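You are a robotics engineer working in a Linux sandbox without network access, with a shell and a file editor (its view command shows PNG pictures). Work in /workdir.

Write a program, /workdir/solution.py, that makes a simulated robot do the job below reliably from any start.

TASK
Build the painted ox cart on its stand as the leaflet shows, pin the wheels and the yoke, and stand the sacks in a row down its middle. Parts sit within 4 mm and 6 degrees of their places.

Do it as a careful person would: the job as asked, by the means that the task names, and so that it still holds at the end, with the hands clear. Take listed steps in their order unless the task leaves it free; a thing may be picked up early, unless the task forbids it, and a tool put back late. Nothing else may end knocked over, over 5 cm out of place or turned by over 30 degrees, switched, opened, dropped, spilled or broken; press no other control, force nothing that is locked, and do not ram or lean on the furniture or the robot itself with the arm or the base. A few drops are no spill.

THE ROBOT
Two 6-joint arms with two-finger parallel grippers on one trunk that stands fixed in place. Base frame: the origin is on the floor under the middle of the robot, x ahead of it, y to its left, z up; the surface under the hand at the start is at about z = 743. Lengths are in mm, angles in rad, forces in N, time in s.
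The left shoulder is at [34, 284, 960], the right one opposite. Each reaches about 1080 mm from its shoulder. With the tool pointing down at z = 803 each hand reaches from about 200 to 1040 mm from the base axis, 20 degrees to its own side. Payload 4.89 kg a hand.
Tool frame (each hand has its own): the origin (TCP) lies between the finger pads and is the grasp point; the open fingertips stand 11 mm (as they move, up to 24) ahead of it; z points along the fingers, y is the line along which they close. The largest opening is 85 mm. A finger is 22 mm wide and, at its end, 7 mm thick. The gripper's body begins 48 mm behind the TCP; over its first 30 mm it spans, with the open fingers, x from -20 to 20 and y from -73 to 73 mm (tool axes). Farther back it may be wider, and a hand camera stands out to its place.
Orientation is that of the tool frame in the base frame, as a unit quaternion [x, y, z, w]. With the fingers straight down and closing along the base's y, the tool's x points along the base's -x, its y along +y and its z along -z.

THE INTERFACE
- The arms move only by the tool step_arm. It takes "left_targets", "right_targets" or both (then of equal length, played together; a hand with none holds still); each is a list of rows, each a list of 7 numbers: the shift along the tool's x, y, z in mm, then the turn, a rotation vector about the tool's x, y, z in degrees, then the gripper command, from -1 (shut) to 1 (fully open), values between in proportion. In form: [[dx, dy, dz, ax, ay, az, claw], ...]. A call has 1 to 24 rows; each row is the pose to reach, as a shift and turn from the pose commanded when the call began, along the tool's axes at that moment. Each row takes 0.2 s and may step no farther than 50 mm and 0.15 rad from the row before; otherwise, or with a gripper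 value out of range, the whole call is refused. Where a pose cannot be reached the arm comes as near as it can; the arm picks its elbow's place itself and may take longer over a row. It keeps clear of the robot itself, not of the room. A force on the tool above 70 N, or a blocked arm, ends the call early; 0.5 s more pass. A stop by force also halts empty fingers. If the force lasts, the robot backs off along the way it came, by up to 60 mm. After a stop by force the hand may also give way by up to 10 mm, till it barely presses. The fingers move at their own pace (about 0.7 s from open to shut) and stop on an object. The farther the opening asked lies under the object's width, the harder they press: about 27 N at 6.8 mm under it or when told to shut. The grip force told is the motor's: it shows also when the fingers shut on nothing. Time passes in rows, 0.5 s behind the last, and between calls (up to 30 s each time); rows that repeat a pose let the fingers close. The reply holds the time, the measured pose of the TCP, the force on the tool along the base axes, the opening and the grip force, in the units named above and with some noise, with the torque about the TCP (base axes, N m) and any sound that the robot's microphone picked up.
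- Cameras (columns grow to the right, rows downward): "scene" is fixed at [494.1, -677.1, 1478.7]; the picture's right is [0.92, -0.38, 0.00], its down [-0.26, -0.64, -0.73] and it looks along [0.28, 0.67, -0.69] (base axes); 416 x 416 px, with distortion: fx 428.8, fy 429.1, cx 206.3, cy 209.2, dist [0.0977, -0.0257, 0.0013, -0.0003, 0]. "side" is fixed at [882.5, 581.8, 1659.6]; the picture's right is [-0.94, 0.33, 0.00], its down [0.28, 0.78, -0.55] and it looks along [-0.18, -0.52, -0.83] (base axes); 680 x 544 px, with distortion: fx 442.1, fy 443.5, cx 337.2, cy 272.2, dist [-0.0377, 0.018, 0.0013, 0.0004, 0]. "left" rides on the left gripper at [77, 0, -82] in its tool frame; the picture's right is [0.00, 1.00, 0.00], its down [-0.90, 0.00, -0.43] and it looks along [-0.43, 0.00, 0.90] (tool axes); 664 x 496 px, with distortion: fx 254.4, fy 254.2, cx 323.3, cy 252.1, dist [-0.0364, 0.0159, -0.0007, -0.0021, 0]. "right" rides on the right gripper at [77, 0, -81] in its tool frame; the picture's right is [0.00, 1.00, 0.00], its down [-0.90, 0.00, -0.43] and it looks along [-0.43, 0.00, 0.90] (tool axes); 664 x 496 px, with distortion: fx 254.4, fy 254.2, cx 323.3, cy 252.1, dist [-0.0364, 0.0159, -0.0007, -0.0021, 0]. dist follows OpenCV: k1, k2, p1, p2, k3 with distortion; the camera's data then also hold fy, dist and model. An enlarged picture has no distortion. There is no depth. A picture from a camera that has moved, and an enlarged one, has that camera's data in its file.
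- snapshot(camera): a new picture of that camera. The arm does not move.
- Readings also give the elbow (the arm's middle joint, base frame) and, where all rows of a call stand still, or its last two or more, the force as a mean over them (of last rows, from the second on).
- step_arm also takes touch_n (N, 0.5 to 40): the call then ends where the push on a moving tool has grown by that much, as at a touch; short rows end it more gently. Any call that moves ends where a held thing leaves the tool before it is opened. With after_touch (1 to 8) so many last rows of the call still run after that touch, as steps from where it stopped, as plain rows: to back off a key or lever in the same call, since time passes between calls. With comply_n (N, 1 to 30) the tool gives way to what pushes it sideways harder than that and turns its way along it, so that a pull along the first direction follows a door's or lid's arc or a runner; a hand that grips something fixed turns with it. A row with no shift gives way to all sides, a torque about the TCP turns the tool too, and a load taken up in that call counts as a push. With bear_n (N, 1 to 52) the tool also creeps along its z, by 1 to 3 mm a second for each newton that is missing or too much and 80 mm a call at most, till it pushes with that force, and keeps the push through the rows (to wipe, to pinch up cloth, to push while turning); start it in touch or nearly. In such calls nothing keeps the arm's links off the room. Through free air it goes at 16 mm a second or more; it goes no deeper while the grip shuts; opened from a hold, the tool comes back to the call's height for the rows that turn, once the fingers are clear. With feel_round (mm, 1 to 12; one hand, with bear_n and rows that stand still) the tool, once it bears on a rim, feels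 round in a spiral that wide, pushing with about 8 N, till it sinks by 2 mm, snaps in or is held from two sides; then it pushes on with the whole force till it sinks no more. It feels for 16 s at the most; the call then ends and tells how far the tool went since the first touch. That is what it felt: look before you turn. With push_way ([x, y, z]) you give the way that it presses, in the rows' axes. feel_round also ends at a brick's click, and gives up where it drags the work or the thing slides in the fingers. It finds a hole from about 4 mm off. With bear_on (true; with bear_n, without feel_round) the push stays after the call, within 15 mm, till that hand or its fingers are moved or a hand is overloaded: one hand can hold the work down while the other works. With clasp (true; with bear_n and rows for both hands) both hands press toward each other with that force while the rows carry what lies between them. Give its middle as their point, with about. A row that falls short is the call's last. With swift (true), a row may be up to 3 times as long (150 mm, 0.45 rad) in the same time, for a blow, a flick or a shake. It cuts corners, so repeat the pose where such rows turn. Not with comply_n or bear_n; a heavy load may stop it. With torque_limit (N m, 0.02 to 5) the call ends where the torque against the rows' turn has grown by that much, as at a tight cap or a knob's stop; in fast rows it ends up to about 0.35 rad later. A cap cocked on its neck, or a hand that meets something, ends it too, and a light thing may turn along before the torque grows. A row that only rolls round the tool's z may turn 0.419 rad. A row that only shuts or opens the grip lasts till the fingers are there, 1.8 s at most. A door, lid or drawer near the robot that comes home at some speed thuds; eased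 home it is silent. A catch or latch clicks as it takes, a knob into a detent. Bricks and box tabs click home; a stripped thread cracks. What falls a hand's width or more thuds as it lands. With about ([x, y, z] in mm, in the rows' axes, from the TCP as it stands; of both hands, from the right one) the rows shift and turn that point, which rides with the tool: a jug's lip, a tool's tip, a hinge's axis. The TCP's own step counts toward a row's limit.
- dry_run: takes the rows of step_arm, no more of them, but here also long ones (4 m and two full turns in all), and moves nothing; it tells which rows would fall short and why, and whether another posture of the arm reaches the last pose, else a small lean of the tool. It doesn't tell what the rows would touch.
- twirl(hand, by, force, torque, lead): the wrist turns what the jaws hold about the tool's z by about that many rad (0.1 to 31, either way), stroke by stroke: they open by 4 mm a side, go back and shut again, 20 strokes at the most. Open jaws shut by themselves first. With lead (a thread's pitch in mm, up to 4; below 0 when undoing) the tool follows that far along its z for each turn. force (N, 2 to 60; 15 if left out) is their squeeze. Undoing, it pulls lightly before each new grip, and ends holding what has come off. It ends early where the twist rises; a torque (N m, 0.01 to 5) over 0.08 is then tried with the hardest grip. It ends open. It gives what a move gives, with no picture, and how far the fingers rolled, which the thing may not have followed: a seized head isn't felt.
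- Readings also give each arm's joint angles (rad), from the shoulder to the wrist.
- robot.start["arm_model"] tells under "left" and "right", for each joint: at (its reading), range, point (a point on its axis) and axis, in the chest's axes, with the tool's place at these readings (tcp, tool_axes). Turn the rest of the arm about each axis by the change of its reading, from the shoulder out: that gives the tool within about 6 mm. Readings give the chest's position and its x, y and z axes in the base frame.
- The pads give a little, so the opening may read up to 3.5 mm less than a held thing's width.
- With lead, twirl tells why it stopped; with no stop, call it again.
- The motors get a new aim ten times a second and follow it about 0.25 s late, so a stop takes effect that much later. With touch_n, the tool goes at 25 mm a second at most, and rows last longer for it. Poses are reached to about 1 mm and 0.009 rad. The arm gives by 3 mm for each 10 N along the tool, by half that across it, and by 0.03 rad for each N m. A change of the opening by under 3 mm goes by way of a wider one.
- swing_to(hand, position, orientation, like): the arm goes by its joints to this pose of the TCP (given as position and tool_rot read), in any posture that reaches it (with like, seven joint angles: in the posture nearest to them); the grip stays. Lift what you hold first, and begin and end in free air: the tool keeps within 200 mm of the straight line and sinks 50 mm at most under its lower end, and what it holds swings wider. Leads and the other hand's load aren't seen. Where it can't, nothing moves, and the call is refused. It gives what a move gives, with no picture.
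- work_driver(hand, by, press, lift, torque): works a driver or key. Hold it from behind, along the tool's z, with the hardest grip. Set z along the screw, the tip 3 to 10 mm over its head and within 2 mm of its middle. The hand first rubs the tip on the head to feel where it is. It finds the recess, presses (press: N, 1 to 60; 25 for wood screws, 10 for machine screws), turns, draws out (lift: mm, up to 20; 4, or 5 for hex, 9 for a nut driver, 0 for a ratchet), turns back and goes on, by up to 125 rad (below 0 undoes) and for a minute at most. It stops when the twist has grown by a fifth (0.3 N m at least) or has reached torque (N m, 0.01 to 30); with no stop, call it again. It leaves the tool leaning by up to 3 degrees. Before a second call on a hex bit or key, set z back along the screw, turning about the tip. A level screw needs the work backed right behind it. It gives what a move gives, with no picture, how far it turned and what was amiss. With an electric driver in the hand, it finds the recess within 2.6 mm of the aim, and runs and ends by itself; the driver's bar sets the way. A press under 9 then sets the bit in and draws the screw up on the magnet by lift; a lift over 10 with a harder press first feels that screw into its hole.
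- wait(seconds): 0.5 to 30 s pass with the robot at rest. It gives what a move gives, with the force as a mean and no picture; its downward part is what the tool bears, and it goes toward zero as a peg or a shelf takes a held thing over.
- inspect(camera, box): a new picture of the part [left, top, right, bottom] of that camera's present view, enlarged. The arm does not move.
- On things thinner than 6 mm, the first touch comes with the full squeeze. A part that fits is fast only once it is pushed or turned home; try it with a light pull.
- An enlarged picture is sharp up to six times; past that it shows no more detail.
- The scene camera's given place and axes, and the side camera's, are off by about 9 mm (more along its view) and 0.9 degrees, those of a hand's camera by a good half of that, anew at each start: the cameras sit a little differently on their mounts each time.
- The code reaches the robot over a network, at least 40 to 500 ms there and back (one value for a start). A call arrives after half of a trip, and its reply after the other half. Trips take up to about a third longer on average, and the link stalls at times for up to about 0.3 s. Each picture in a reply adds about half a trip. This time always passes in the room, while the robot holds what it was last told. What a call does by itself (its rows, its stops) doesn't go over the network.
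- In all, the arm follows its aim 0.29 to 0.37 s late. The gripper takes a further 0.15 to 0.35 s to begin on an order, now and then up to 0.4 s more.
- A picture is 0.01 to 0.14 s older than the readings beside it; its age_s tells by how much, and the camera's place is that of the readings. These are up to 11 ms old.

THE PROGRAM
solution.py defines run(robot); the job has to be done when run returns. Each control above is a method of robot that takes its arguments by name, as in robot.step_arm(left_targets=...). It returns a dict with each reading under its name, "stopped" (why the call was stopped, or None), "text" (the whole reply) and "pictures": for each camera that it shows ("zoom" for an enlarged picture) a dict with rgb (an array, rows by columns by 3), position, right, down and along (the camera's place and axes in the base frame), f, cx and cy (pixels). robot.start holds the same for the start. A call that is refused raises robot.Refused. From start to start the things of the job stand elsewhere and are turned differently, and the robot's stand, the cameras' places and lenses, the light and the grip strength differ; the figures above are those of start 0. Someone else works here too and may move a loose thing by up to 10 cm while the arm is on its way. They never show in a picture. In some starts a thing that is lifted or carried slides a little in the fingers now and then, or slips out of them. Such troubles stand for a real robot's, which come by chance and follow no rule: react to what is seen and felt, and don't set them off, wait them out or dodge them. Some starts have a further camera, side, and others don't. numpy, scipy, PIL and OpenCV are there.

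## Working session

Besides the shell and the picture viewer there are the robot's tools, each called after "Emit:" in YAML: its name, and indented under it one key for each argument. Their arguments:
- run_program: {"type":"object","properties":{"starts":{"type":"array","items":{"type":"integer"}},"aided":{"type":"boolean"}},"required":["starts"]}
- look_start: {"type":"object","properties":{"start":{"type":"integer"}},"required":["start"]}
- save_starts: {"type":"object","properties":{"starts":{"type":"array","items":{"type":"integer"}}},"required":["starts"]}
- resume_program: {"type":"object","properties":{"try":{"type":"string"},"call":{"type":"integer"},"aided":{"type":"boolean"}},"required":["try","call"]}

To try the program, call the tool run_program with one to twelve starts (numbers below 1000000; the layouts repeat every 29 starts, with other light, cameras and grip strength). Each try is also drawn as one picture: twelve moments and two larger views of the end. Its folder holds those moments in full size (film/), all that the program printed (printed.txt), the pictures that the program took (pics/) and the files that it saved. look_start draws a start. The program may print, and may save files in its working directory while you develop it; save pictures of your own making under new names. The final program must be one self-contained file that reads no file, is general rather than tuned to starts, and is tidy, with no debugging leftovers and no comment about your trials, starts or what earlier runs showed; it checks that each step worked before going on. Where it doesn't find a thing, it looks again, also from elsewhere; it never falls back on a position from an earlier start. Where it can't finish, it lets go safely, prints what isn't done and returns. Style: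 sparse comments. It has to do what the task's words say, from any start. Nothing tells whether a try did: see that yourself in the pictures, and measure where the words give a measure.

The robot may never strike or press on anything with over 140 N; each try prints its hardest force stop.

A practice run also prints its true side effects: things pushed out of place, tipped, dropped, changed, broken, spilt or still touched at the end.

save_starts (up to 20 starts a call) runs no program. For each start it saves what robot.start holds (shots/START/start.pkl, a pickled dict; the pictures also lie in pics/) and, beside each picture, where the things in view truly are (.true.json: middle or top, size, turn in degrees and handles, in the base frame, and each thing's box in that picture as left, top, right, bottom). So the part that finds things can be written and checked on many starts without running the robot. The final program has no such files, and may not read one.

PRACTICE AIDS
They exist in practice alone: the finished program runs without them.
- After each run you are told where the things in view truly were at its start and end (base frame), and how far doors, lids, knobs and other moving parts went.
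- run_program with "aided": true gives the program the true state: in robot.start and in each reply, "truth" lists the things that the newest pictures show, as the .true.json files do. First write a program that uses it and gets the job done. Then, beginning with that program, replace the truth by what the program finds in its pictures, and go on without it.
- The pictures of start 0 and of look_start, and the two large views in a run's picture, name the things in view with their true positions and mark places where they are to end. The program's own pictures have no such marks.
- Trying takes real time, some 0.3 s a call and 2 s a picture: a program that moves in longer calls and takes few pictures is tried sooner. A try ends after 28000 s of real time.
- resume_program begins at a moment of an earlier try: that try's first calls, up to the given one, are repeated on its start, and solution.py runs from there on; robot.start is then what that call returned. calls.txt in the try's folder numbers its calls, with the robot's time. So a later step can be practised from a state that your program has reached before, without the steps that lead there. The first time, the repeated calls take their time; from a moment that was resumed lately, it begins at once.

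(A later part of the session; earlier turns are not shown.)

```bash
cd /workdir && cat src/j_run.py && cat src/i_build.py
```

```text
# ---------------------------------------------------------------- the job

class Builder(Hands):

    def __init__(self, robot):
        super().__init__(robot)
        self.steps, self.sweeps, self.in_vain, self.drawn = [], 1, 0, np.zeros(3)

    def loose(self, kind):
        return [t for t in self.things if t.kind is kind and not self.seat_of(t)]

    def open_seats(self, seats):
        taken = [self.seat_of(t) for t in self.things]
        return [seat for seat in seats if seat not in taken]

    def next_seat(self):
        return next(iter(self.open_seats(self.seats)), None)

    def views_round(self, centre, reach, earlier=()):
        """Three pictures of the flat tops round a point, mainly of what the earlier ones don't show twice."""
        low, high = np.maximum(centre - reach, self.low), np.minimum(centre + reach, self.high)
        P = fill([block(low[0], high[0], low[1], high[1], TABLE, TABLE)], reach / 7)
        P = np.array([(*p[:2], level + 6) for p in P for level in self.levels(p)])
        P = P[depth_in(self.blocks(), P) > 0]
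        solids = [(t.kind.mesh, t.at) for t in self.things]
        hidden = sum((view.sees(P, solids) for view in earlier), np.zeros(len(P))) < 2
        return self.views_of(P[hidden] if hidden.any() else P, 3, 30, ranges=(300, 380), steep=35 if earlier else 50)

    def next_sweep(self):
        self.sweeps += 1
        return self.sweep(self.sweeps)

    def locate(self, holder, views):
        """Finds the stand or a rack in the pictures, where it was or pushed aside; true if it is there."""
        group, start = [holder, *self.riders(holder)], holder.local

        def measure():
            self.fit(views, group, [holder.play((8, 8, 0.01, 0.01, 0.01, 3))], COARSE[1:])
            support = self.fit(views, group, [holder.play(SLIDING)], (4, 2, 1.5))
            note('locate', holder.kind.name, support, untwist(inv(start) @ holder.local)[[0, 1, 5]])  #dev
            return (support[0] + max(support)) / 2

        support = measure()
        if support < 0.8:
            members = [(t.kind, t.local) for t in group[:0:-1]] + [(holder.kind, SAME)]
            everything, self.things = self.things, [t for t in self.things if t not in group]
            found = self.find_large(views, members, Evidence(views, self.things).pushed(members[-7:], start))
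            self.things = everything
            if found:
                support = self.best_fit(holder, [holder.local, found[0].local], measure)
        if support < 0.64:
            holder.local = start
        return support >= 0.64

    def refind_holder(self, holder):
        """Finds the stand or a rack anew, with what it bears."""
        middle, views = apply(holder.at, holder.kind.mesh.middle), []
        for reach in (180, 260, 180):
            views += self.views_round(middle, reach, views)
            if self.locate(holder, views):
                return
        raise self.doubt(holder, f'the {holder.kind.name} is not found')

    def lodge(self, part):
        """Enters a part that was found, with the stand or a rack if it sticks in a seat or slot."""
        self.things.append(part)
        for home in self.homes(part.kind):
            out, travel = way_out(home)
            off = part.centre - home.centre
            if np.linalg.norm(np.cross(off, out)) < 8 and -4 < off @ out < travel and angle(part.at[:3, 2], home.at[:3, 2]) < 15:
                part.hand_to(home.parent)

    def look_closely(self, guess):
        """Finds a part at or near the pose of guess, or gives None."""
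        kind, views, reach = guess.kind, [], 30 + guess.kind.radius / 3
        for count in (2, 1):
            views = self.views_of(bounds(guess), count, 35, earlier=views)
            found = self.search(kind, views, guess.centre - reach, guess.centre + reach, guess=guess)
            note('close', kind.name, len(views), [(t.centre, t.at[:3, 2], kind.apart(t.at, guess.at)) for t in found])  #dev
            if found and np.all(np.array(kind.apart(found[0].at, guess.at)) < (6, 12)):
                break
        return found[0] if found else None

    def look_for(self, kind, centre):
        """Looks for a part round a point, and then all over the table."""
        centre, views, checked = np.clip(centre, self.low, self.high), [], []
        for reach in (180, 240, np.inf):
            views += self.views_round(centre, reach, views) if np.isfinite(reach) else self.next_sweep()
            margin = np.array([reach + 40, reach + 40, np.inf])
            low, high = np.maximum(self.low - (20, 20, 0), centre - margin), np.minimum(self.high + (60, 20, 160), centre + margin)
            for guess in self.search(kind, views, low, high, 2, 0.25):
                if all(np.linalg.norm(guess.centre - p) > 15 for p in checked):
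                    checked.append(guess.centre)
                    found = self.look_closely(guess)
                    if found:
                        return found
        self.in_vain += 1
        return None

    def examine(self, part):
        """Makes sure where a part is."""
        if part.parent is not None:
            self.refind_holder(part.parent)
            views, start = self.views_of(bounds(part), 2, 22, [part]), part.local
            support = self.best_fit(part, spins(part), lambda: self.fit(views, [part], [part.play(ANY_WAY)], (6, *FINE))[0])
            note('examine', part.kind.name, support, untwist(inv(start) @ part.local))  #dev
            if support > SEEN + 0.1:
                part.hand_to(None)
                self.things.remove(part)
                return self.lodge(part)
            part.local = start
        self.things.remove(part)
        found = self.look_closely(part) or self.look_for(part.kind, part.centre)
        note('looked for', part.kind.name, found and (found.centre, found.at[:3, 2], found.centre - part.centre))  #dev
        if found:
            self.lodge(found)

    def find_fallen(self, arm):
        """Looks for what has slipped out of the hand, and whether it has upset anything on the cart."""
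        part, arm.held = arm.held, None
        self.things.remove(part)
        arm.grip(40)
        centre = part.centre
        found = self.look_for(part.kind, centre)
        note('fallen', part.kind.name, centre, found and (found.centre, found.at[:3, 2], found.at[:3, 0]))  #dev
        if found:
            self.lodge(found)
        if depth_in(self.stand.blocks()[:2], (centre * (1, 1, 0) + self.stand.centre * UP)[None])[0] < part.kind.radius + 20:
            self.review()

    def clear_doubts(self):
        for arm in self.arms:
            if arm.held:
                arm.grip(0)
                if arm.width < 2:
                    self.find_fallen(arm)
            if arm.hindered:
                arm.hindered = False
                self.park(self.other(arm))
            if arm.bumped:
                arm.bumped = False
                self.doubts += [t for t in self.things if t.kind in (STAND, RACK)]
            if arm.held and self.doubts and self.doubts != [arm.held]:
                self.park(arm)
        while self.doubts:
            thing = self.doubts.pop()
            if thing.kind in (STAND, RACK):
                self.refind_holder(thing)
            elif thing in self.things and thing.parent not in self.arms:
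                self.examine(thing)

    def slide_stand(self, way):
        """Draws the stand along the table by its tongue."""
        stand, room = self.stand, self.room()
        ends = [Thing(STAND, moved(stand.at, d)) for d in (0 * way, way)]
        options = []
        for arm, grasp in itertools.product(self.arms, STAND.grasps):
            here = best_stance(arm, room, grasp.T, grasp.span, ends[0])
            there = best_stance(arm, self.room(without=[stand, *self.riders(stand)]), grasp.T, grasp.span, ends[1])
            options.append((grasp.cost + here.cost + there.cost, arm, grasp, here))
        cost, arm, grasp, stance = min(options, key=by_cost)
        if not np.isfinite(cost):
            raise Mishap('the stand cannot be taken hold of')
        self.seize(stand, arm, grasp, self.come_to(stand, arm, grasp, stance))
        start = arm.at
        try:
            arm.line(moved(start, way), 2, touch_n=25)
            note('slid', untwist(inv(start) @ arm.at), arm.force)  #dev
        finally:
            gone = (arm.at - start)[:3, 3] * (1, 1, 0)
            stand.local, self.drawn = moved(stand.local, gone), self.drawn + gone
            self.doubts.append(stand)
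            self.release(arm, grasp.span + 2 * stance.gap)

    def way_nearer(self, parts, seat, cost):
        """The least shift of the stand that makes the seat easy to reach, or None."""
        stand, home = self.stand, self.stand.local
        others = [b for t in self.things if stand not in (t, t.parent) for b in t.blocks()]
        plate = fill(stand.blocks()[2:3], 7)
        tight = min(depth_in(others, plate).min() - 0.5, 5)
        best = (cost - 1.5, None)
        for far, side in itertools.product((15, 25, 35, 44, 60, 80), (0, 25, -25)):
            way = -far * turn('z', side)[:3, 0]
            if all(depth_in(others, plate + k * way).min() > tight for k in (0.25, 0.5, 0.75, 1)):
                stand.local = moved(home, way)
                cost = min(Planner(self, part).move(part, seat).cost for part in parts)
                best = min(best, (cost + far / 25 + 3 * (far > 45), way), key=by_cost)
        stand.local = home
        return best[1]

    def let_go(self, arm):
        """Lowers the held part onto a free place by feel, however it lies in the hand."""
        for p, yaw in itertools.product(Planner(self, arm.held).places, (0, 90, -90)):
            stops = self.way_to(arm, tool_down(p + 200 * UP, yaw))
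            if stops:
                arm.follow(stops)
                arm.line(moved(arm.at, -175 * UP), 5, touch_n=4)
                return self.let_loose(arm, arm.width + 25)
        raise Mishap(f'there is no place to set the {arm.held.kind.name} down')

    def carry_on(self, arm, seat):
        """Does the next thing with a held part; after repeated troubles it is grasped anew."""
        arm.troubles += 1
        step = NO_STEP
        if arm.held.kind is seat.kind and arm.troubles < 5:
            step = Planner(self, arm.held).onward(arm, arm.present_grasp(), seat, mount=arm.troubles < 3)
        note('onward', arm.name, arm.troubles, step.cost, step.seat and step.seat.centre, step.meeting and step.meeting.place[:3, 3])  #dev
        if step.meeting:
            self.hand_over(arm, step.meeting)
        elif step.seat is seat:
            self.mount(arm, seat)
        elif step.seat:
            self.lay(arm, step.seat)
        else:
            self.let_go(arm)

    def hindrance(self, seat):
        """The loose part that lies in the way to the seat, if any."""
        kind, (out, travel) = seat.kind, way_out(seat)
        near = [t for t in self.things if t.kind.travel and t.parent is None and np.linalg.norm(t.centre - seat.centre) < 250]
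        swept = np.concatenate([carry(moved(seat.at, out * h), kind.balls) for h in np.arange(0, travel + 8, 4)])

        def free(without):
            room = self.room(without=without)
            return all(Room(t.blocks()).clearance(swept) > -1 for t in near if t not in without) and any(
                np.isfinite(best_stance(arm, room, grasp.settled, grasp.span, seat, kind.drops).cost)
                for grasp in kind.grasps if grasp.mounts for arm in self.arms)

        return next((t for t in near if free([t])), None) if near and not free([]) else None

    def bring_out(self, planner, plan):
        """Picks the part up as planned or else anyhow, or draws it into the open."""
        part = planner.part
        awkward = sum(self.missed.values()) > 2 and part.parent is None
        if plan.arm is None and not awkward:
            plan = planner.rescue()
        if plan.arm is None or awkward:
            self.missed.clear()
            dragging = planner.dragging()
            if dragging is None:
                raise self.doubt(part, f'no way is found to take up a {part.kind.name}')
            return self.drag(part, *dragging)
        note('==', part.kind.name, plan.arm.name, plan.cost, plan.direct, part.centre, '->', self.next_seat().centre, 'z', (part.at @ plan.take.spin @ plan.grasp.T)[:3, 2], plan.take.gap, part.kind.grasps.index(plan.grasp) if plan.grasp in part.kind.grasps else plan.aside)  #dev
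        self.pick(part, plan)

    def fetch(self, seat):
        """Picks up a part for the seat, and mounts it if that can be done in one grasp."""
        if seat.kind is WHEEL and np.linalg.norm(self.drawn) > 46:
            return self.slide_stand(-self.drawn)
        kind, hindrance = seat.kind, self.hindrance(seat)
        note('hindrance', hindrance.kind.name, hindrance.centre) if hindrance else 0  #dev
        if hindrance and hindrance.kind is not kind:
            planner = Planner(self, hindrance)
            return self.bring_out(planner, planner.lifts()[0])
        parts = [hindrance] if hindrance else self.loose(kind)
        if not parts:
            found = self.look_for(kind, self.stand.centre)
            if found is None:
                raise Mishap(f'no {kind.name} is found')
            return self.lodge(found)
        seats = [seat] + [other for other in self.open_seats(self.seats) if other.kind is kind and other is not seat]
        planners = [Planner(self, part) for part in parts]
        planner = share_out(planners, seats)
        plan = planner.move(planner.part, seat)
        if kind in (GATE, SIDE) and plan.cost > 5 and planner.part.parent and not self.drawn.any():
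            way = self.way_nearer(parts, seat, plan.cost)
            note('draw nearer', plan.cost, way)  #dev
            if way is not None:
                return self.slide_stand(way)
        if plan.cost > 13:
            for other in [planner] + planners:
                detour = other.detour(seat, 2 * plan.cost)
                if detour.arm:
                    planner, plan = other, detour
                    break
        self.bring_out(planner, plan)
        if plan.direct and plan.arm.held:
            plan.arm.troubles += 1
            self.mount(plan.arm, seat)

    def fill(self, seat):
        """Works at the seat till it is filled or an earlier one turns out to be open; false if it gives up."""
        fails = self.in_vain = 0
        self.missed.clear()
        for _ in range(26):
            self.variety = min(1.5 * fails, 4)
            try:
                self.clear_doubts()
                if self.next_seat() is not seat or fails > 10 or self.in_vain > 2:
                    break
                holder = next((arm for arm in self.arms if arm.held), None)
                self.carry_on(holder, seat) if holder else self.fetch(seat)
            except (Mishap, self.robot.Refused) as mishap:
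                print(f'Trying again: {mishap}.')
                note('mishap')  #dev
< truncated lines 296-450 >
... turned another way')

    def find_in_hand(self, arm, views, watchers):
        """Measures how the held part lies in the fingers, between which it may have slid or turned."""
        part, pads = arm.held, pose(pad_middle(arm))
        slid = itertools.product(((0, 0), (0, 8), (8, 0), (-8, 0)), (0, 15, -15, 35, -35))
        starts = [pads @ shift(x, 0, z) @ turn('y', a) @ inv(pads) @ arm.hold for (x, z), a in slid]
        starts += [shift(y=y) @ arm.hold for y in (-2.5, 2.5)]
        twins = [arm.hold @ twin for twin in part.kind.twins]
        tried = []
        for part.local in starts + [T for T in twins if depth_in(part.kind.blocks, apply(inv(T), pads[None, :3, 3]))[0] < 5]:
            unknowns = [part.play(IN_HAND, apply(inv(part.local), pads[:3, 3]))] + [each.play() for each in watchers[1:]]
            support, = self.fit(views, [part], unknowns, (7, *FINE))
            tried.append((support + 0.08 * (not tried) - 0.1 * (len(tried) >= len(starts)), part.local))
            if tried[0][0] > 0.76:
                break
        support, local = max(tried, key=by_cost)
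        note('in hand', len(tried), support, untwist(local @ arm.grasp.settled))  #dev
        part.local = spun_like(part.kind, local, arm.hold) if support > SEEN else arm.hold
        return support > SEEN

    def keep_hold(self, arm):
        """Takes the measured lie of the held part as the one to go by, if it has slid; true if so."""
        slid = np.any(np.array(arm.held.kind.apart(arm.hold, arm.held.local)) > (2.5, 4))
        if slid:
            arm.hold = arm.held.local
        return slid

    def come_to(self, part, arm, grasp, stance):
        """Brings the open hand before a part that lies, and gives the pose in which to grip it."""
        seat = part.at @ stance.spin
        grip = seat @ grasp.T
        self.make_way(arm, [grip, grip @ shift(z=-BACK), arm.raised(grip, 60)])
        arm.opening = min(grasp.span + 2 * stance.gap, OPEN)
        self.go(arm, grip @ shift(z=-BACK))
        self.sight(arm, part)
        return spun_like(part.kind, part.at, seat) @ grasp.T

    def seize(self, part, arm, grasp, grip):
        """Closes the open hand on a part."""
        opening = arm.opening
        try:
            arm.line(grip @ shift(z=-48))
            if arm.run([grip @ shift(z=-d) for d in (42, 36, 30, 24, 18, 13, 9, 6, 4, 2, 1, 0)], comply_n=30, touch_n=5):
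                note('touch on the way in', untwist(inv(grip) @ arm.at), arm.force)  #dev
                if apart(arm.at, grip)[0] > 3:
                    raise self.doubt(part, f'the hand met something on its way to the {part.kind.name}')
                arm.line(moved(arm.at, 1.5 * UP))
            arm.grip(0)
            note('grip', arm.width, untwist(inv(grip) @ arm.at), arm.force)  #dev
            if not max(grasp.width - (5 if grasp.mounts else 10), 1.5) < arm.width < grasp.span + 2.5:
                raise self.doubt(part, f'the grip on the {part.kind.name} is wrong')
        except Mishap:
            self.missed[arm, grasp] += 1
            self.release(arm, opening)
            raise

    def release(self, arm, opening):
        arm.grip(min(opening, OPEN))
        arm.line(arm.at @ shift(z=-BACK))

    def pick(self, part, plan):
        arm, grasp = plan.arm, plan.grasp
        grip = self.come_to(part, arm, grasp, plan.take)
        self.seize(part, arm, grasp, grip)
        out, travel = way_out(part)
        hover = moved(arm.at, out * (travel + HOVER))
        way = [hover, moved(hover, plan.aside)] if plan.aside.any() else [hover]
        lie, low = (part.local, part.parent), lowest(carry(part.at, part.kind.balls))
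        arm.take_up(part, grasp, grip)
        sag = max(low - lowest(carry(part.at, part.kind.balls)), 0)
        if any(arm.line(T, 5, touch_n=15) for T in way) or arm.line(arm.raised(way[-1], RISE + sag), touch_n=15):
            (part.local, part.parent), arm.held = lie, None
            self.missed[arm, grasp] += 1
            arm.line(grip, 5, touch_n=5)
            self.release(arm, grasp.span + 2 * plan.take.gap)
            raise self.doubt(part, f'the {part.kind.name} is stuck')

    def drag(self, part, arm, touch, way):
        """Draws a part along its support, with the shut fingertips pressed on it."""
        above = moved(touch, 8 * UP)
        self.make_way(arm, [touch, moved(touch, way), above @ shift(z=-BACK)])
        arm.opening = 0
        self.go(arm, above @ shift(z=-BACK))
        self.doubts.append(part)
        try:
            if not arm.line(above, 5, touch_n=4) and arm.line(moved(touch, -6 * UP), 1.5, touch_n=2):
                start = arm.at
                for d in np.linspace(0, way, int(np.linalg.norm(way) / 25) + 2)[1:]:
                    if (start - arm.at)[2, 3] < 5:
                        arm.line(moved(start, d + (arm.at - start)[2, 3] * UP), 4, bear_n=4, push_way=[float(k) for k in -start[2, :3]])
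                note('drag', way, (arm.at - start)[:3, 3], arm.force)  #dev
                part.hand_to(None)
                part.local = moved(part.local, (arm.at - start)[:3, 3] * (1, 1, 0))
        finally:
            arm.line(moved(arm.at, (above - arm.at)[2, 3] * UP))
            self.release(arm, 0)

    def hand_over(self, giver, meeting):
        """Passes the held part to the other hand."""
        part, taker, grasp = giver.held, self.other(giver), meeting.grasp
        goal = meeting.place @ inv(part.local)
        self.make_way(giver, [goal])
        self.go(giver, goal)
        taker.opening = min(grasp.span + 2 * GAPS[0], OPEN)
        before = part.at @ meeting.stance.spin @ grasp.T @ shift(z=-BACK)
        self.go(taker, before @ shift(z=-STAGE))
        taker.line(before, touch_n=5)
        if not self.find_in_hand(giver, [self.look(arm, bounds(part), 25) for arm in (giver, taker)], [giver, taker]):
            raise Mishap(f'the {part.kind.name} is not seen in the hand')
        self.keep_hold(giver)
        grip = part.at @ meeting.stance.spin @ grasp.T
        if hands_gap(giver.at, giver.grasp.span, grip, grasp.span) < 2.5 or any(taker.joints(T) is None for T in approach(grip)):
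            raise Mishap(f'the {part.kind.name} has turned in the hand')
        self.seize(part, taker, grasp, grip)
        giver.held = None
        taker.take_up(part, grasp, grip)
        self.release(giver, giver.grasp.span + 2 * GAPS[0])
        self.park(giver)

    def guides(self, seat):
        """The parts on the cart that take the feet of the part for this seat, with their own seats."""
        return [(t, self.seat_of(t)) for t in self.riders(seat.parent)
                if self.seat_of(t) and depth_in(t.blocks(), mouths(seat)).min() < 1]

    def walls(self, seat):
        """The parts that hide the cart round this seat, and so have to tell where it is."""
        kinds = {SACK: (STAKE, GATE, SIDE), PIN: (WHEEL,)}.get(seat.kind, ())
        return [t for t in self.riders(seat.parent) if t.kind in kinds and np.linalg.norm(t.centre - seat.centre) < 140]

    def gauge(self, arm, seat, watchers, reaches=FINE):
        """Measures the held part against its seat, in the pictures of these arms."""
        part, stand = arm.held, self.stand
        P = np.concatenate([bounds(part), rims(seat)])
        guides, walls = [guide for guide, _ in self.guides(seat)], self.walls(seat)
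        views = [self.look(each, P, 55 if part.kind is SACK else 14) for each in watchers]
        before = {thing: thing.local for thing in [stand, *guides]}

        def measure():
            for thing, local in before.items():
                thing.local = local
            unknowns = [part.play(IN_HAND, apply(inv(part.local), pad_middle(arm))), stand.play(SLIDING, apply(inv(stand.at), P.mean(0)))]
            unknowns += [each.play() for each in watchers] + [guide.play(IN_SEAT, np.zeros(3)) for guide in guides]
            return self.fit(views, [part, stand, *guides, *walls], unknowns, reaches)

        part.local = arm.hold
        support = measure()
        if support[0] < 0.68 and len(views) > 1:
            self.find_in_hand(arm, views, watchers)
            support = measure()
        part.local = spun_like(part.kind, part.local, arm.hold)
        note('gauge', len(views), support, 'in hand', untwist(part.local @ arm.grasp.T), 'holder', untwist(inv(before[stand]) @ stand.local)[[0, 1, 5]])  #dev
        if np.mean(sorted(support[1:])[-3:]) < SEEN:
            stand.local, part.local = before[stand], arm.hold
            raise self.doubt(stand, 'the stand is not where it was')
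        if support[0] < SEEN:
            part.local = arm.hold
            raise Mishap(f'the {part.kind.name} is not seen in the hand')
        return self.keep_hold(arm)

    def entry(self, seat):
        """The seat's pose, shifted as its guides are."""
        P, local = mouths(seat), []
        for guide, place in self.guides(seat):
            p = P[depth_in(guide.blocks(), P).argmin()]
            q = apply(guide.at @ inv(spun_like(guide.kind, place.at, guide.at)), p)
            local.append(apply(inv(seat.at), [p, q]))
        if not local:
            return seat.at
        p, q = np.array(local).swapaxes(0, 1)
        slope = np.diff(q[:, 1] - p[:, 1])[0] / np.diff(p[:, 0])[0] if len(p) == 2 else 0
        return seat.at @ shift(*(q - p).mean(0)[:2]) @ turn('z', np.degrees(slope))

    def hold_stance(self, arm, seat):
        stance = Planner(self, arm.held).put(arm, arm.present_grasp(), seat)
        if not np.isfinite(stance.cost):
            raise Mishap(f'the {seat.kind.name} cannot be put there as it is held')
        return stance

    def watch(self, arm, seat, path):
        """Brings the other arm to where it sees what this one's own camera can't tell."""
        P = rims(seat)
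        eyes = [(path[1] @ NOMINAL_MOUNT)[:3, 3]]
        if len(seat.kind.feet) > 1:
            eyes = [P.mean(0) + 200 * seat.at[:3, k] for k in (0, 0, 2)]
        watcher = self.view_from([self.other(arm)], P, without=[arm.held], beside=path, across=eyes)
        return [watcher] if watcher else []

    def lay(self, arm, spot):
        """Sets the held part down on the table, by feel."""
        part, stance = arm.held, self.hold_stance(arm, spot)
        goal = spot.at @ stance.spin @ inv(part.local)
        above = arm.raised(goal, RISE + part.kind.radius / 2)
        self.make_way(arm, [above, goal, goal @ shift(z=-BACK)])
        self.go(arm, above)
        if not arm.line(moved(goal, 10 * UP), 5, touch_n=4):
            arm.line(moved(goal, -3 * UP), 2, touch_n=4)
        self.let_loose(arm, arm.grasp.span + 2 * stance.gap)
        part.local = spot.at @ stance.spin

    def let_loose(self, arm, opening):
        part, arm.held = arm.held, None
        part.hand_to(None)
        self.doubts.append(part)
        self.release(arm, opening)

    def mount(self, arm, seat):
        """Slides the held part into its seat and lets go."""
        part = arm.held
        out, travel = way_out(seat)
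        aim = lambda height, probe=SAME: moved(self.entry(seat), out * height) @ probe @ stance.spin @ inv(part.local)
        for _ in range(3):
            stance = self.hold_stance(arm, seat)
            path = [arm.raised(aim(travel + HOVER), RISE), aim(travel + HOVER), aim(0), aim(0) @ shift(z=-BACK)]
            self.make_way(arm, path)
            self.go(arm, path[0])
            watchers = [arm] + self.watch(arm, seat, path)
            if not self.gauge(arm, seat, watchers, (7, *FINE)):
                break
        try:
            self.insert(arm, seat, aim, stance.drop, watchers)
        except Mishap:
            if arm.width > 2:
                height = (arm.at - aim(0))[:3, 3] @ out
                arm.line(moved(arm.at, out * max(travel + HOVER - height, 0)))
                arm.line(arm.raised(arm.at, RISE))
            raise
        arm.held = None
        part.local, part.parent = seat.local @ stance.spin, self.stand
        self.release(arm, arm.grasp.span + 2 * stance.gap)
        self.confirm(part, seat, watchers)

    def insert(self, arm, seat, aim, drop, watchers):
        part = arm.held
        out, travel = way_out(seat)
        lever, end, push = np.ptp(part.kind.feet[:, 0]), drop or -1.2, 8 if part.kind is WHEEL else 4
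        left = lambda: (arm.at - aim(0))[:3, 3] @ out
        if arm.line(aim(travel + HOVER), 5, touch_n=5):
            raise Mishap(f'the {part.kind.name} met something on its way')
        for attempt in range(9):
            if attempt in (0, 1, 5):
                self.gauge(arm, seat, watchers)
            x, a, b = self.chance.normal(size=3) * (0.25 + 0.06 * attempt) * (attempt > 0)
            probe = shift(x, (a + b) / 2) @ turn('z', np.degrees((a - b) / lever)) if lever > 30 else shift(x, a)
            hover = aim(travel + HOVER, probe)
            arm.line(hover, 3)
            arm.settle(hover, apply(part.local, part.kind.feet.mean(0)))
            start = arm.at
            off = untwist(inv(hover @ part.local) @ start @ part.local)  #dev
            slow = np.arange(travel + HOVER - 1, max(travel - 5, end), -1.0)
            heights = [*slow, *np.linspace(slow[-1], end, int((slow[-1] - end) / 4) + 2)[1:]]
            touched = arm.run([moved(start, out * (h - travel - HOVER)) for h in heights], comply_n=30, touch_n=push)
            note('insert', attempt, 'off', off, 'short', left(), touched, 'then', untwist(inv(aim(left()) @ part.local) @ part.at), arm.force)  #dev
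            for _ in range(2):
                if left() > drop + 1.5 and (not touched or left() < travel - 6):
                    touched = arm.line(moved(arm.at, out * (end - left())), 2, touch_n=min(push, 7), comply_n=2 if touched else 30)
                    note('push', left(), touched, arm.force)  #dev
            if left() < drop + 1.5:
                return
            arm.line(moved(arm.at, out * (travel + HOVER - left())), 5)
        self.doubts += [guide for guide, _ in self.guides(seat)]
        raise Mishap(f'the {part.kind.name} does not go in')

    def confirm(self, part, seat, watchers):
        """Looks whether the part has stayed where it was put."""
        stand, walls = self.stand, self.walls(seat)
        views = [self.look(each, bounds(part), 55 if part.kind is SACK else 22) for each in watchers]
        unknowns = [part.play(ANY_WAY), stand.play(SLIDING, apply(inv(stand.at), part.centre))]
        support = self.fit(views, [part, stand, *walls], unknowns + [each.play() for each in watchers])
        if part.kind is STAKE:
            self.best_fit(part, spins(part), lambda: self.fit(views, [part], [part.play(IN_SEAT)], FINE[1:])[0], 0.1)
        part.local = spun_like(part.kind, part.local, seat.local)
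        note('confirm', support, untwist(inv(spun_like(part.kind, seat.local, part.local)) @ part.local))  #dev
        if min(support[0], max(support[1:])) < SEEN or not self.seat_of(part):
            raise self.doubt(part, f'the {part.kind.name} does not sit right')
```

```bash
cd /workdir && cat mockp.py && cat drops.py && cat src/a_head.py
```

```text
"""mockp.py seed n [kinds]: one seat at a time, the part slips somewhere on the carry and lands by phys.py"""
from mock import *
import mock,phys,io,contextlib
G=mock.g;phys.setup(G);H={};LOG=[]
def note(*a):
    if a[0]=='==': LOG.append(f"take:{a[2][0]}{'D' if a[4] else 'd' if not isinstance(a[-1],np.ndarray) else 'RESCUE'+(str(a[-1].round()) if a[-1].any() else '')}")
    if a[0]=='onward': LOG.append('hand' if a[5] is not None else 'letgo' if a[4] is None else 'put')
    if a[0]=='hindrance': LOG.append('HINDER '+a[1])
    if a[0]=='drag': LOG.append(f'DRAG{np.linalg.norm(a[1]):.0f}')
    if VERB: print('   ',*[np.round(x,1) if isinstance(x,(float,np.ndarray)) else x for x in a])
G['note']=note
def land(B,kind,T,v=(0,0,0)):
    T=phys.drop(kind,T,B.blocks(),v,H['rng'].normal(size=3)*.5,zeta=H['rng'].uniform(.25,.6));p=Thing(kind,kind.squared(T))
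    LOG.append(f'[{p.centre.round()} z{T[:3,2].round(1)}]'.replace('. ',' ').replace('  ',' '));H.setdefault('lie',p.at);return p if p.centre[2]>740 else None
def look_for(self,kind,centre):
    if 'fell' not in H: self.in_vain+=5;return None
    self.views_round(centre,180);p=land(self,kind,*H.pop('fell'))
    if p: self.views_of(bounds(p),2,35)
    return p
def look_closely(self,guess):
    self.views_of(bounds(guess),2,35);return land(self,guess.kind,moved(guess.at,.5*UP)) if H.get('dropped') else guess
Builder.look_for=look_for;Builder.look_closely=look_closely;Builder.examine=mock._ex
_follow=Arm.follow
def fo(self,stops):
    if not(self.held and H['due']): return _follow(self,stops)
    H['due']=False;H['dropped']=True
    qs=[stops[0]]+[q for a,b in zip(stops,stops[1:]) for q in self.between(a,b,24,6.5)];k=int(H['rng'].uniform(float(os.environ.get('LATE',0)),1)*(len(qs)-1))+1
    poses=[self.tool(q) for q in qs[:k+1]];self.run(poses[1:]);H['fell']=(self.held.at,(poses[-1]-poses[-2])[:3,3]*5);self.robot.w[self.name]=0;self.run([self.at])
    raise Mishap('dropped')
Arm.follow=fo
def case(seed,names):
    rng=np.random.default_rng(seed);N=mock.N=int(rng.integers(29));R=Robot(N);B=Builder(R);B.things=truth_things(G,N);B.stand=B.things[0];B.unseen=[]
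    lf=[t for t in B.things if t.kind is LEAFLET][0];lf.local=shift(*LF[N][:2],743)@turn('z',LF[N][2]) if N in LF else shift(1010,0,743)
    table(B)
    for _ in range(2): B.things.append(Thing(SACK,pose(Planner(B,Thing(SACK)).places[-1])))
    for name,kind,places in leaflet_steps(): B.steps+=[(name,s) for s in sorted((Thing(kind,T,B.stand) for T in places),key=lambda s:-s.centre[0])]
    B.seats=[s for _,s in B.steps];ks=[k for k,s in enumerate(B.seats) if not names or s.kind.name in names];k=ks[rng.integers(len(ks))]
    for s in B.seats[:k]:
        p=min(B.loose(s.kind),key=lambda p:np.linalg.norm(p.centre-s.centre));p.local,p.parent=s.local,B.stand
    H.clear();H.update(rng=rng,due=True);LOG.clear();R.w.update(left=0,right=0)
    for a in B.arms: B.park(a)
    t0=time.time();R.t=0;out=io.StringIO()
    with contextlib.redirect_stdout(sys.stdout if VERB or os.environ.get("P") else out): ok=B.fill(B.seats[k])
    errs=[l[14:-1] for l in out.getvalue().splitlines() if 'dropped' not in l]
    return ok,f"{seed} L{N} {B.steps[k][0]} {'ok' if ok else 'FAIL'} {R.t:.0f}s cpu{time.time()-t0:.0f} "+' '.join(LOG[1:14])+(' !'+str(dict(collections.Counter(errs))) if errs else ''),B
if __name__=='__main__':
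    for seed in range(int(sys.argv[1]),int(sys.argv[1])+int(sys.argv[2])):
        print(case(seed,sys.argv[3:])[1],flush=True)
# ---- dev harness: lets parts fall on purpose, to test the recovery
_H={'rng':None,'due':False,'done':[]}
_SHARE={'stake':.1,'gate':.2,'side':.2,'wheel':.25,'pin':.15,'yoke':.4,'sack':.17}
_fill=Builder.fill
def _f(self,seat):
    if _H['rng'] is None: _H['rng']=np.random.default_rng(int(abs(self.robot.start['left_position'][0])*10))
    if seat not in _H['done']: _H['done'].append(seat);_H['due']=_H['rng'].random()<_SHARE[seat.kind.name]
    ok=_fill(self,seat);note('SEAT',seat.kind.name,ok);return ok
Builder.fill=_f
_follow=Arm.follow
def _fo(self,stops):
    if not(self.held and _H['due']): return _follow(self,stops)
    _H['due']=False
    qs=[q for a,b in zip(stops,stops[1:]) for q in self.between(a,b,24,6.5)];k=int(_H['rng'].uniform(0,1)*len(qs))+1
    poses=[self.tool(q) for q in (qs+qs[-1:]*4)[:k+3]]
    if len(poses)>12: self.run(poses[:-12]);poses=poses[-12:]
    o=self.at;claw=min(2*(self.width+22)/OPEN-1,1)
    rows=[[*map(float,untwist(inv(o)@T)),claw if i>=len(poses)-4 else -1] for i,T in enumerate(poses)]
    self.read(self.robot.step_arm(**{self.name+'_targets':rows}));note('DROP',self.held.kind.name,k,len(qs),self.held.centre)
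    raise Mishap('dropped on purpose')
Arm.follow=_fo
"""Builds the painted ox cart: stakes, gates and sides, wheels, pins, yoke and sacks."""
import collections
import copy
import functools
import itertools

import cv2
import numpy as np
from scipy import ndimage
from scipy.spatial import distance
from scipy.spatial.transform import Rotation

HANDS = ('left', 'right')
UP = np.array([0.0, 0.0, 1.0])


# ---------------------------------------------------------------- poses (4 x 4, mm)

def pose(p=(0, 0, 0), R=None):
    T = np.eye(4)
    T[:3, 3] = p
    if R is not None:
        T[:3, :3] = R
    return T


def shift(x=0.0, y=0.0, z=0.0):
    return pose((x, y, z))


def turn(axis, degrees):
    i, j = {'x': (1, 2), 'y': (2, 0), 'z': (0, 1)}[axis]
    c, s = np.cos(np.radians(degrees)), np.sin(np.radians(degrees))
    T = np.eye(4)
    T[i, i], T[i, j], T[j, i], T[j, j] = c, -s, s, c
    return T


def inv(T):
    return pose(-T[:3, :3].T @ T[:3, 3], T[:3, :3].T)


def apply(T, P):
    return np.asarray(P, float) @ T[:3, :3].T + T[:3, 3]


def twist(v):
    """Pose from a shift in mm and a rotation vector in degrees."""
    return pose(v[:3], Rotation.from_rotvec(v[3:], degrees=True).as_matrix())


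def untwist(T):
    return np.r_[T[:3, 3], Rotation.from_matrix(T[:3, :3]).as_rotvec(degrees=True)]


def apart(A, B):
    """Distance in mm and angle in degrees between two poses."""
    v = untwist(inv(A) @ B)
    return np.linalg.norm(v[:3]), np.linalg.norm(v[3:])


def moved(T, d):
    return pose(d) @ T


def unit(v):
    return v / np.maximum(np.linalg.norm(v, axis=-1, keepdims=True), 1e-12)


def angle(a, b):
    return np.degrees(np.arccos(np.clip(unit(a) @ unit(b), -1, 1)))


def by_cost(option):
    return option[0]


def by_gain(option):
    return -option[0]


VERBOSE = False  #dev
heading = lambda T: np.degrees(np.arctan2(T[1, 0], T[0, 0]))  #dev
```

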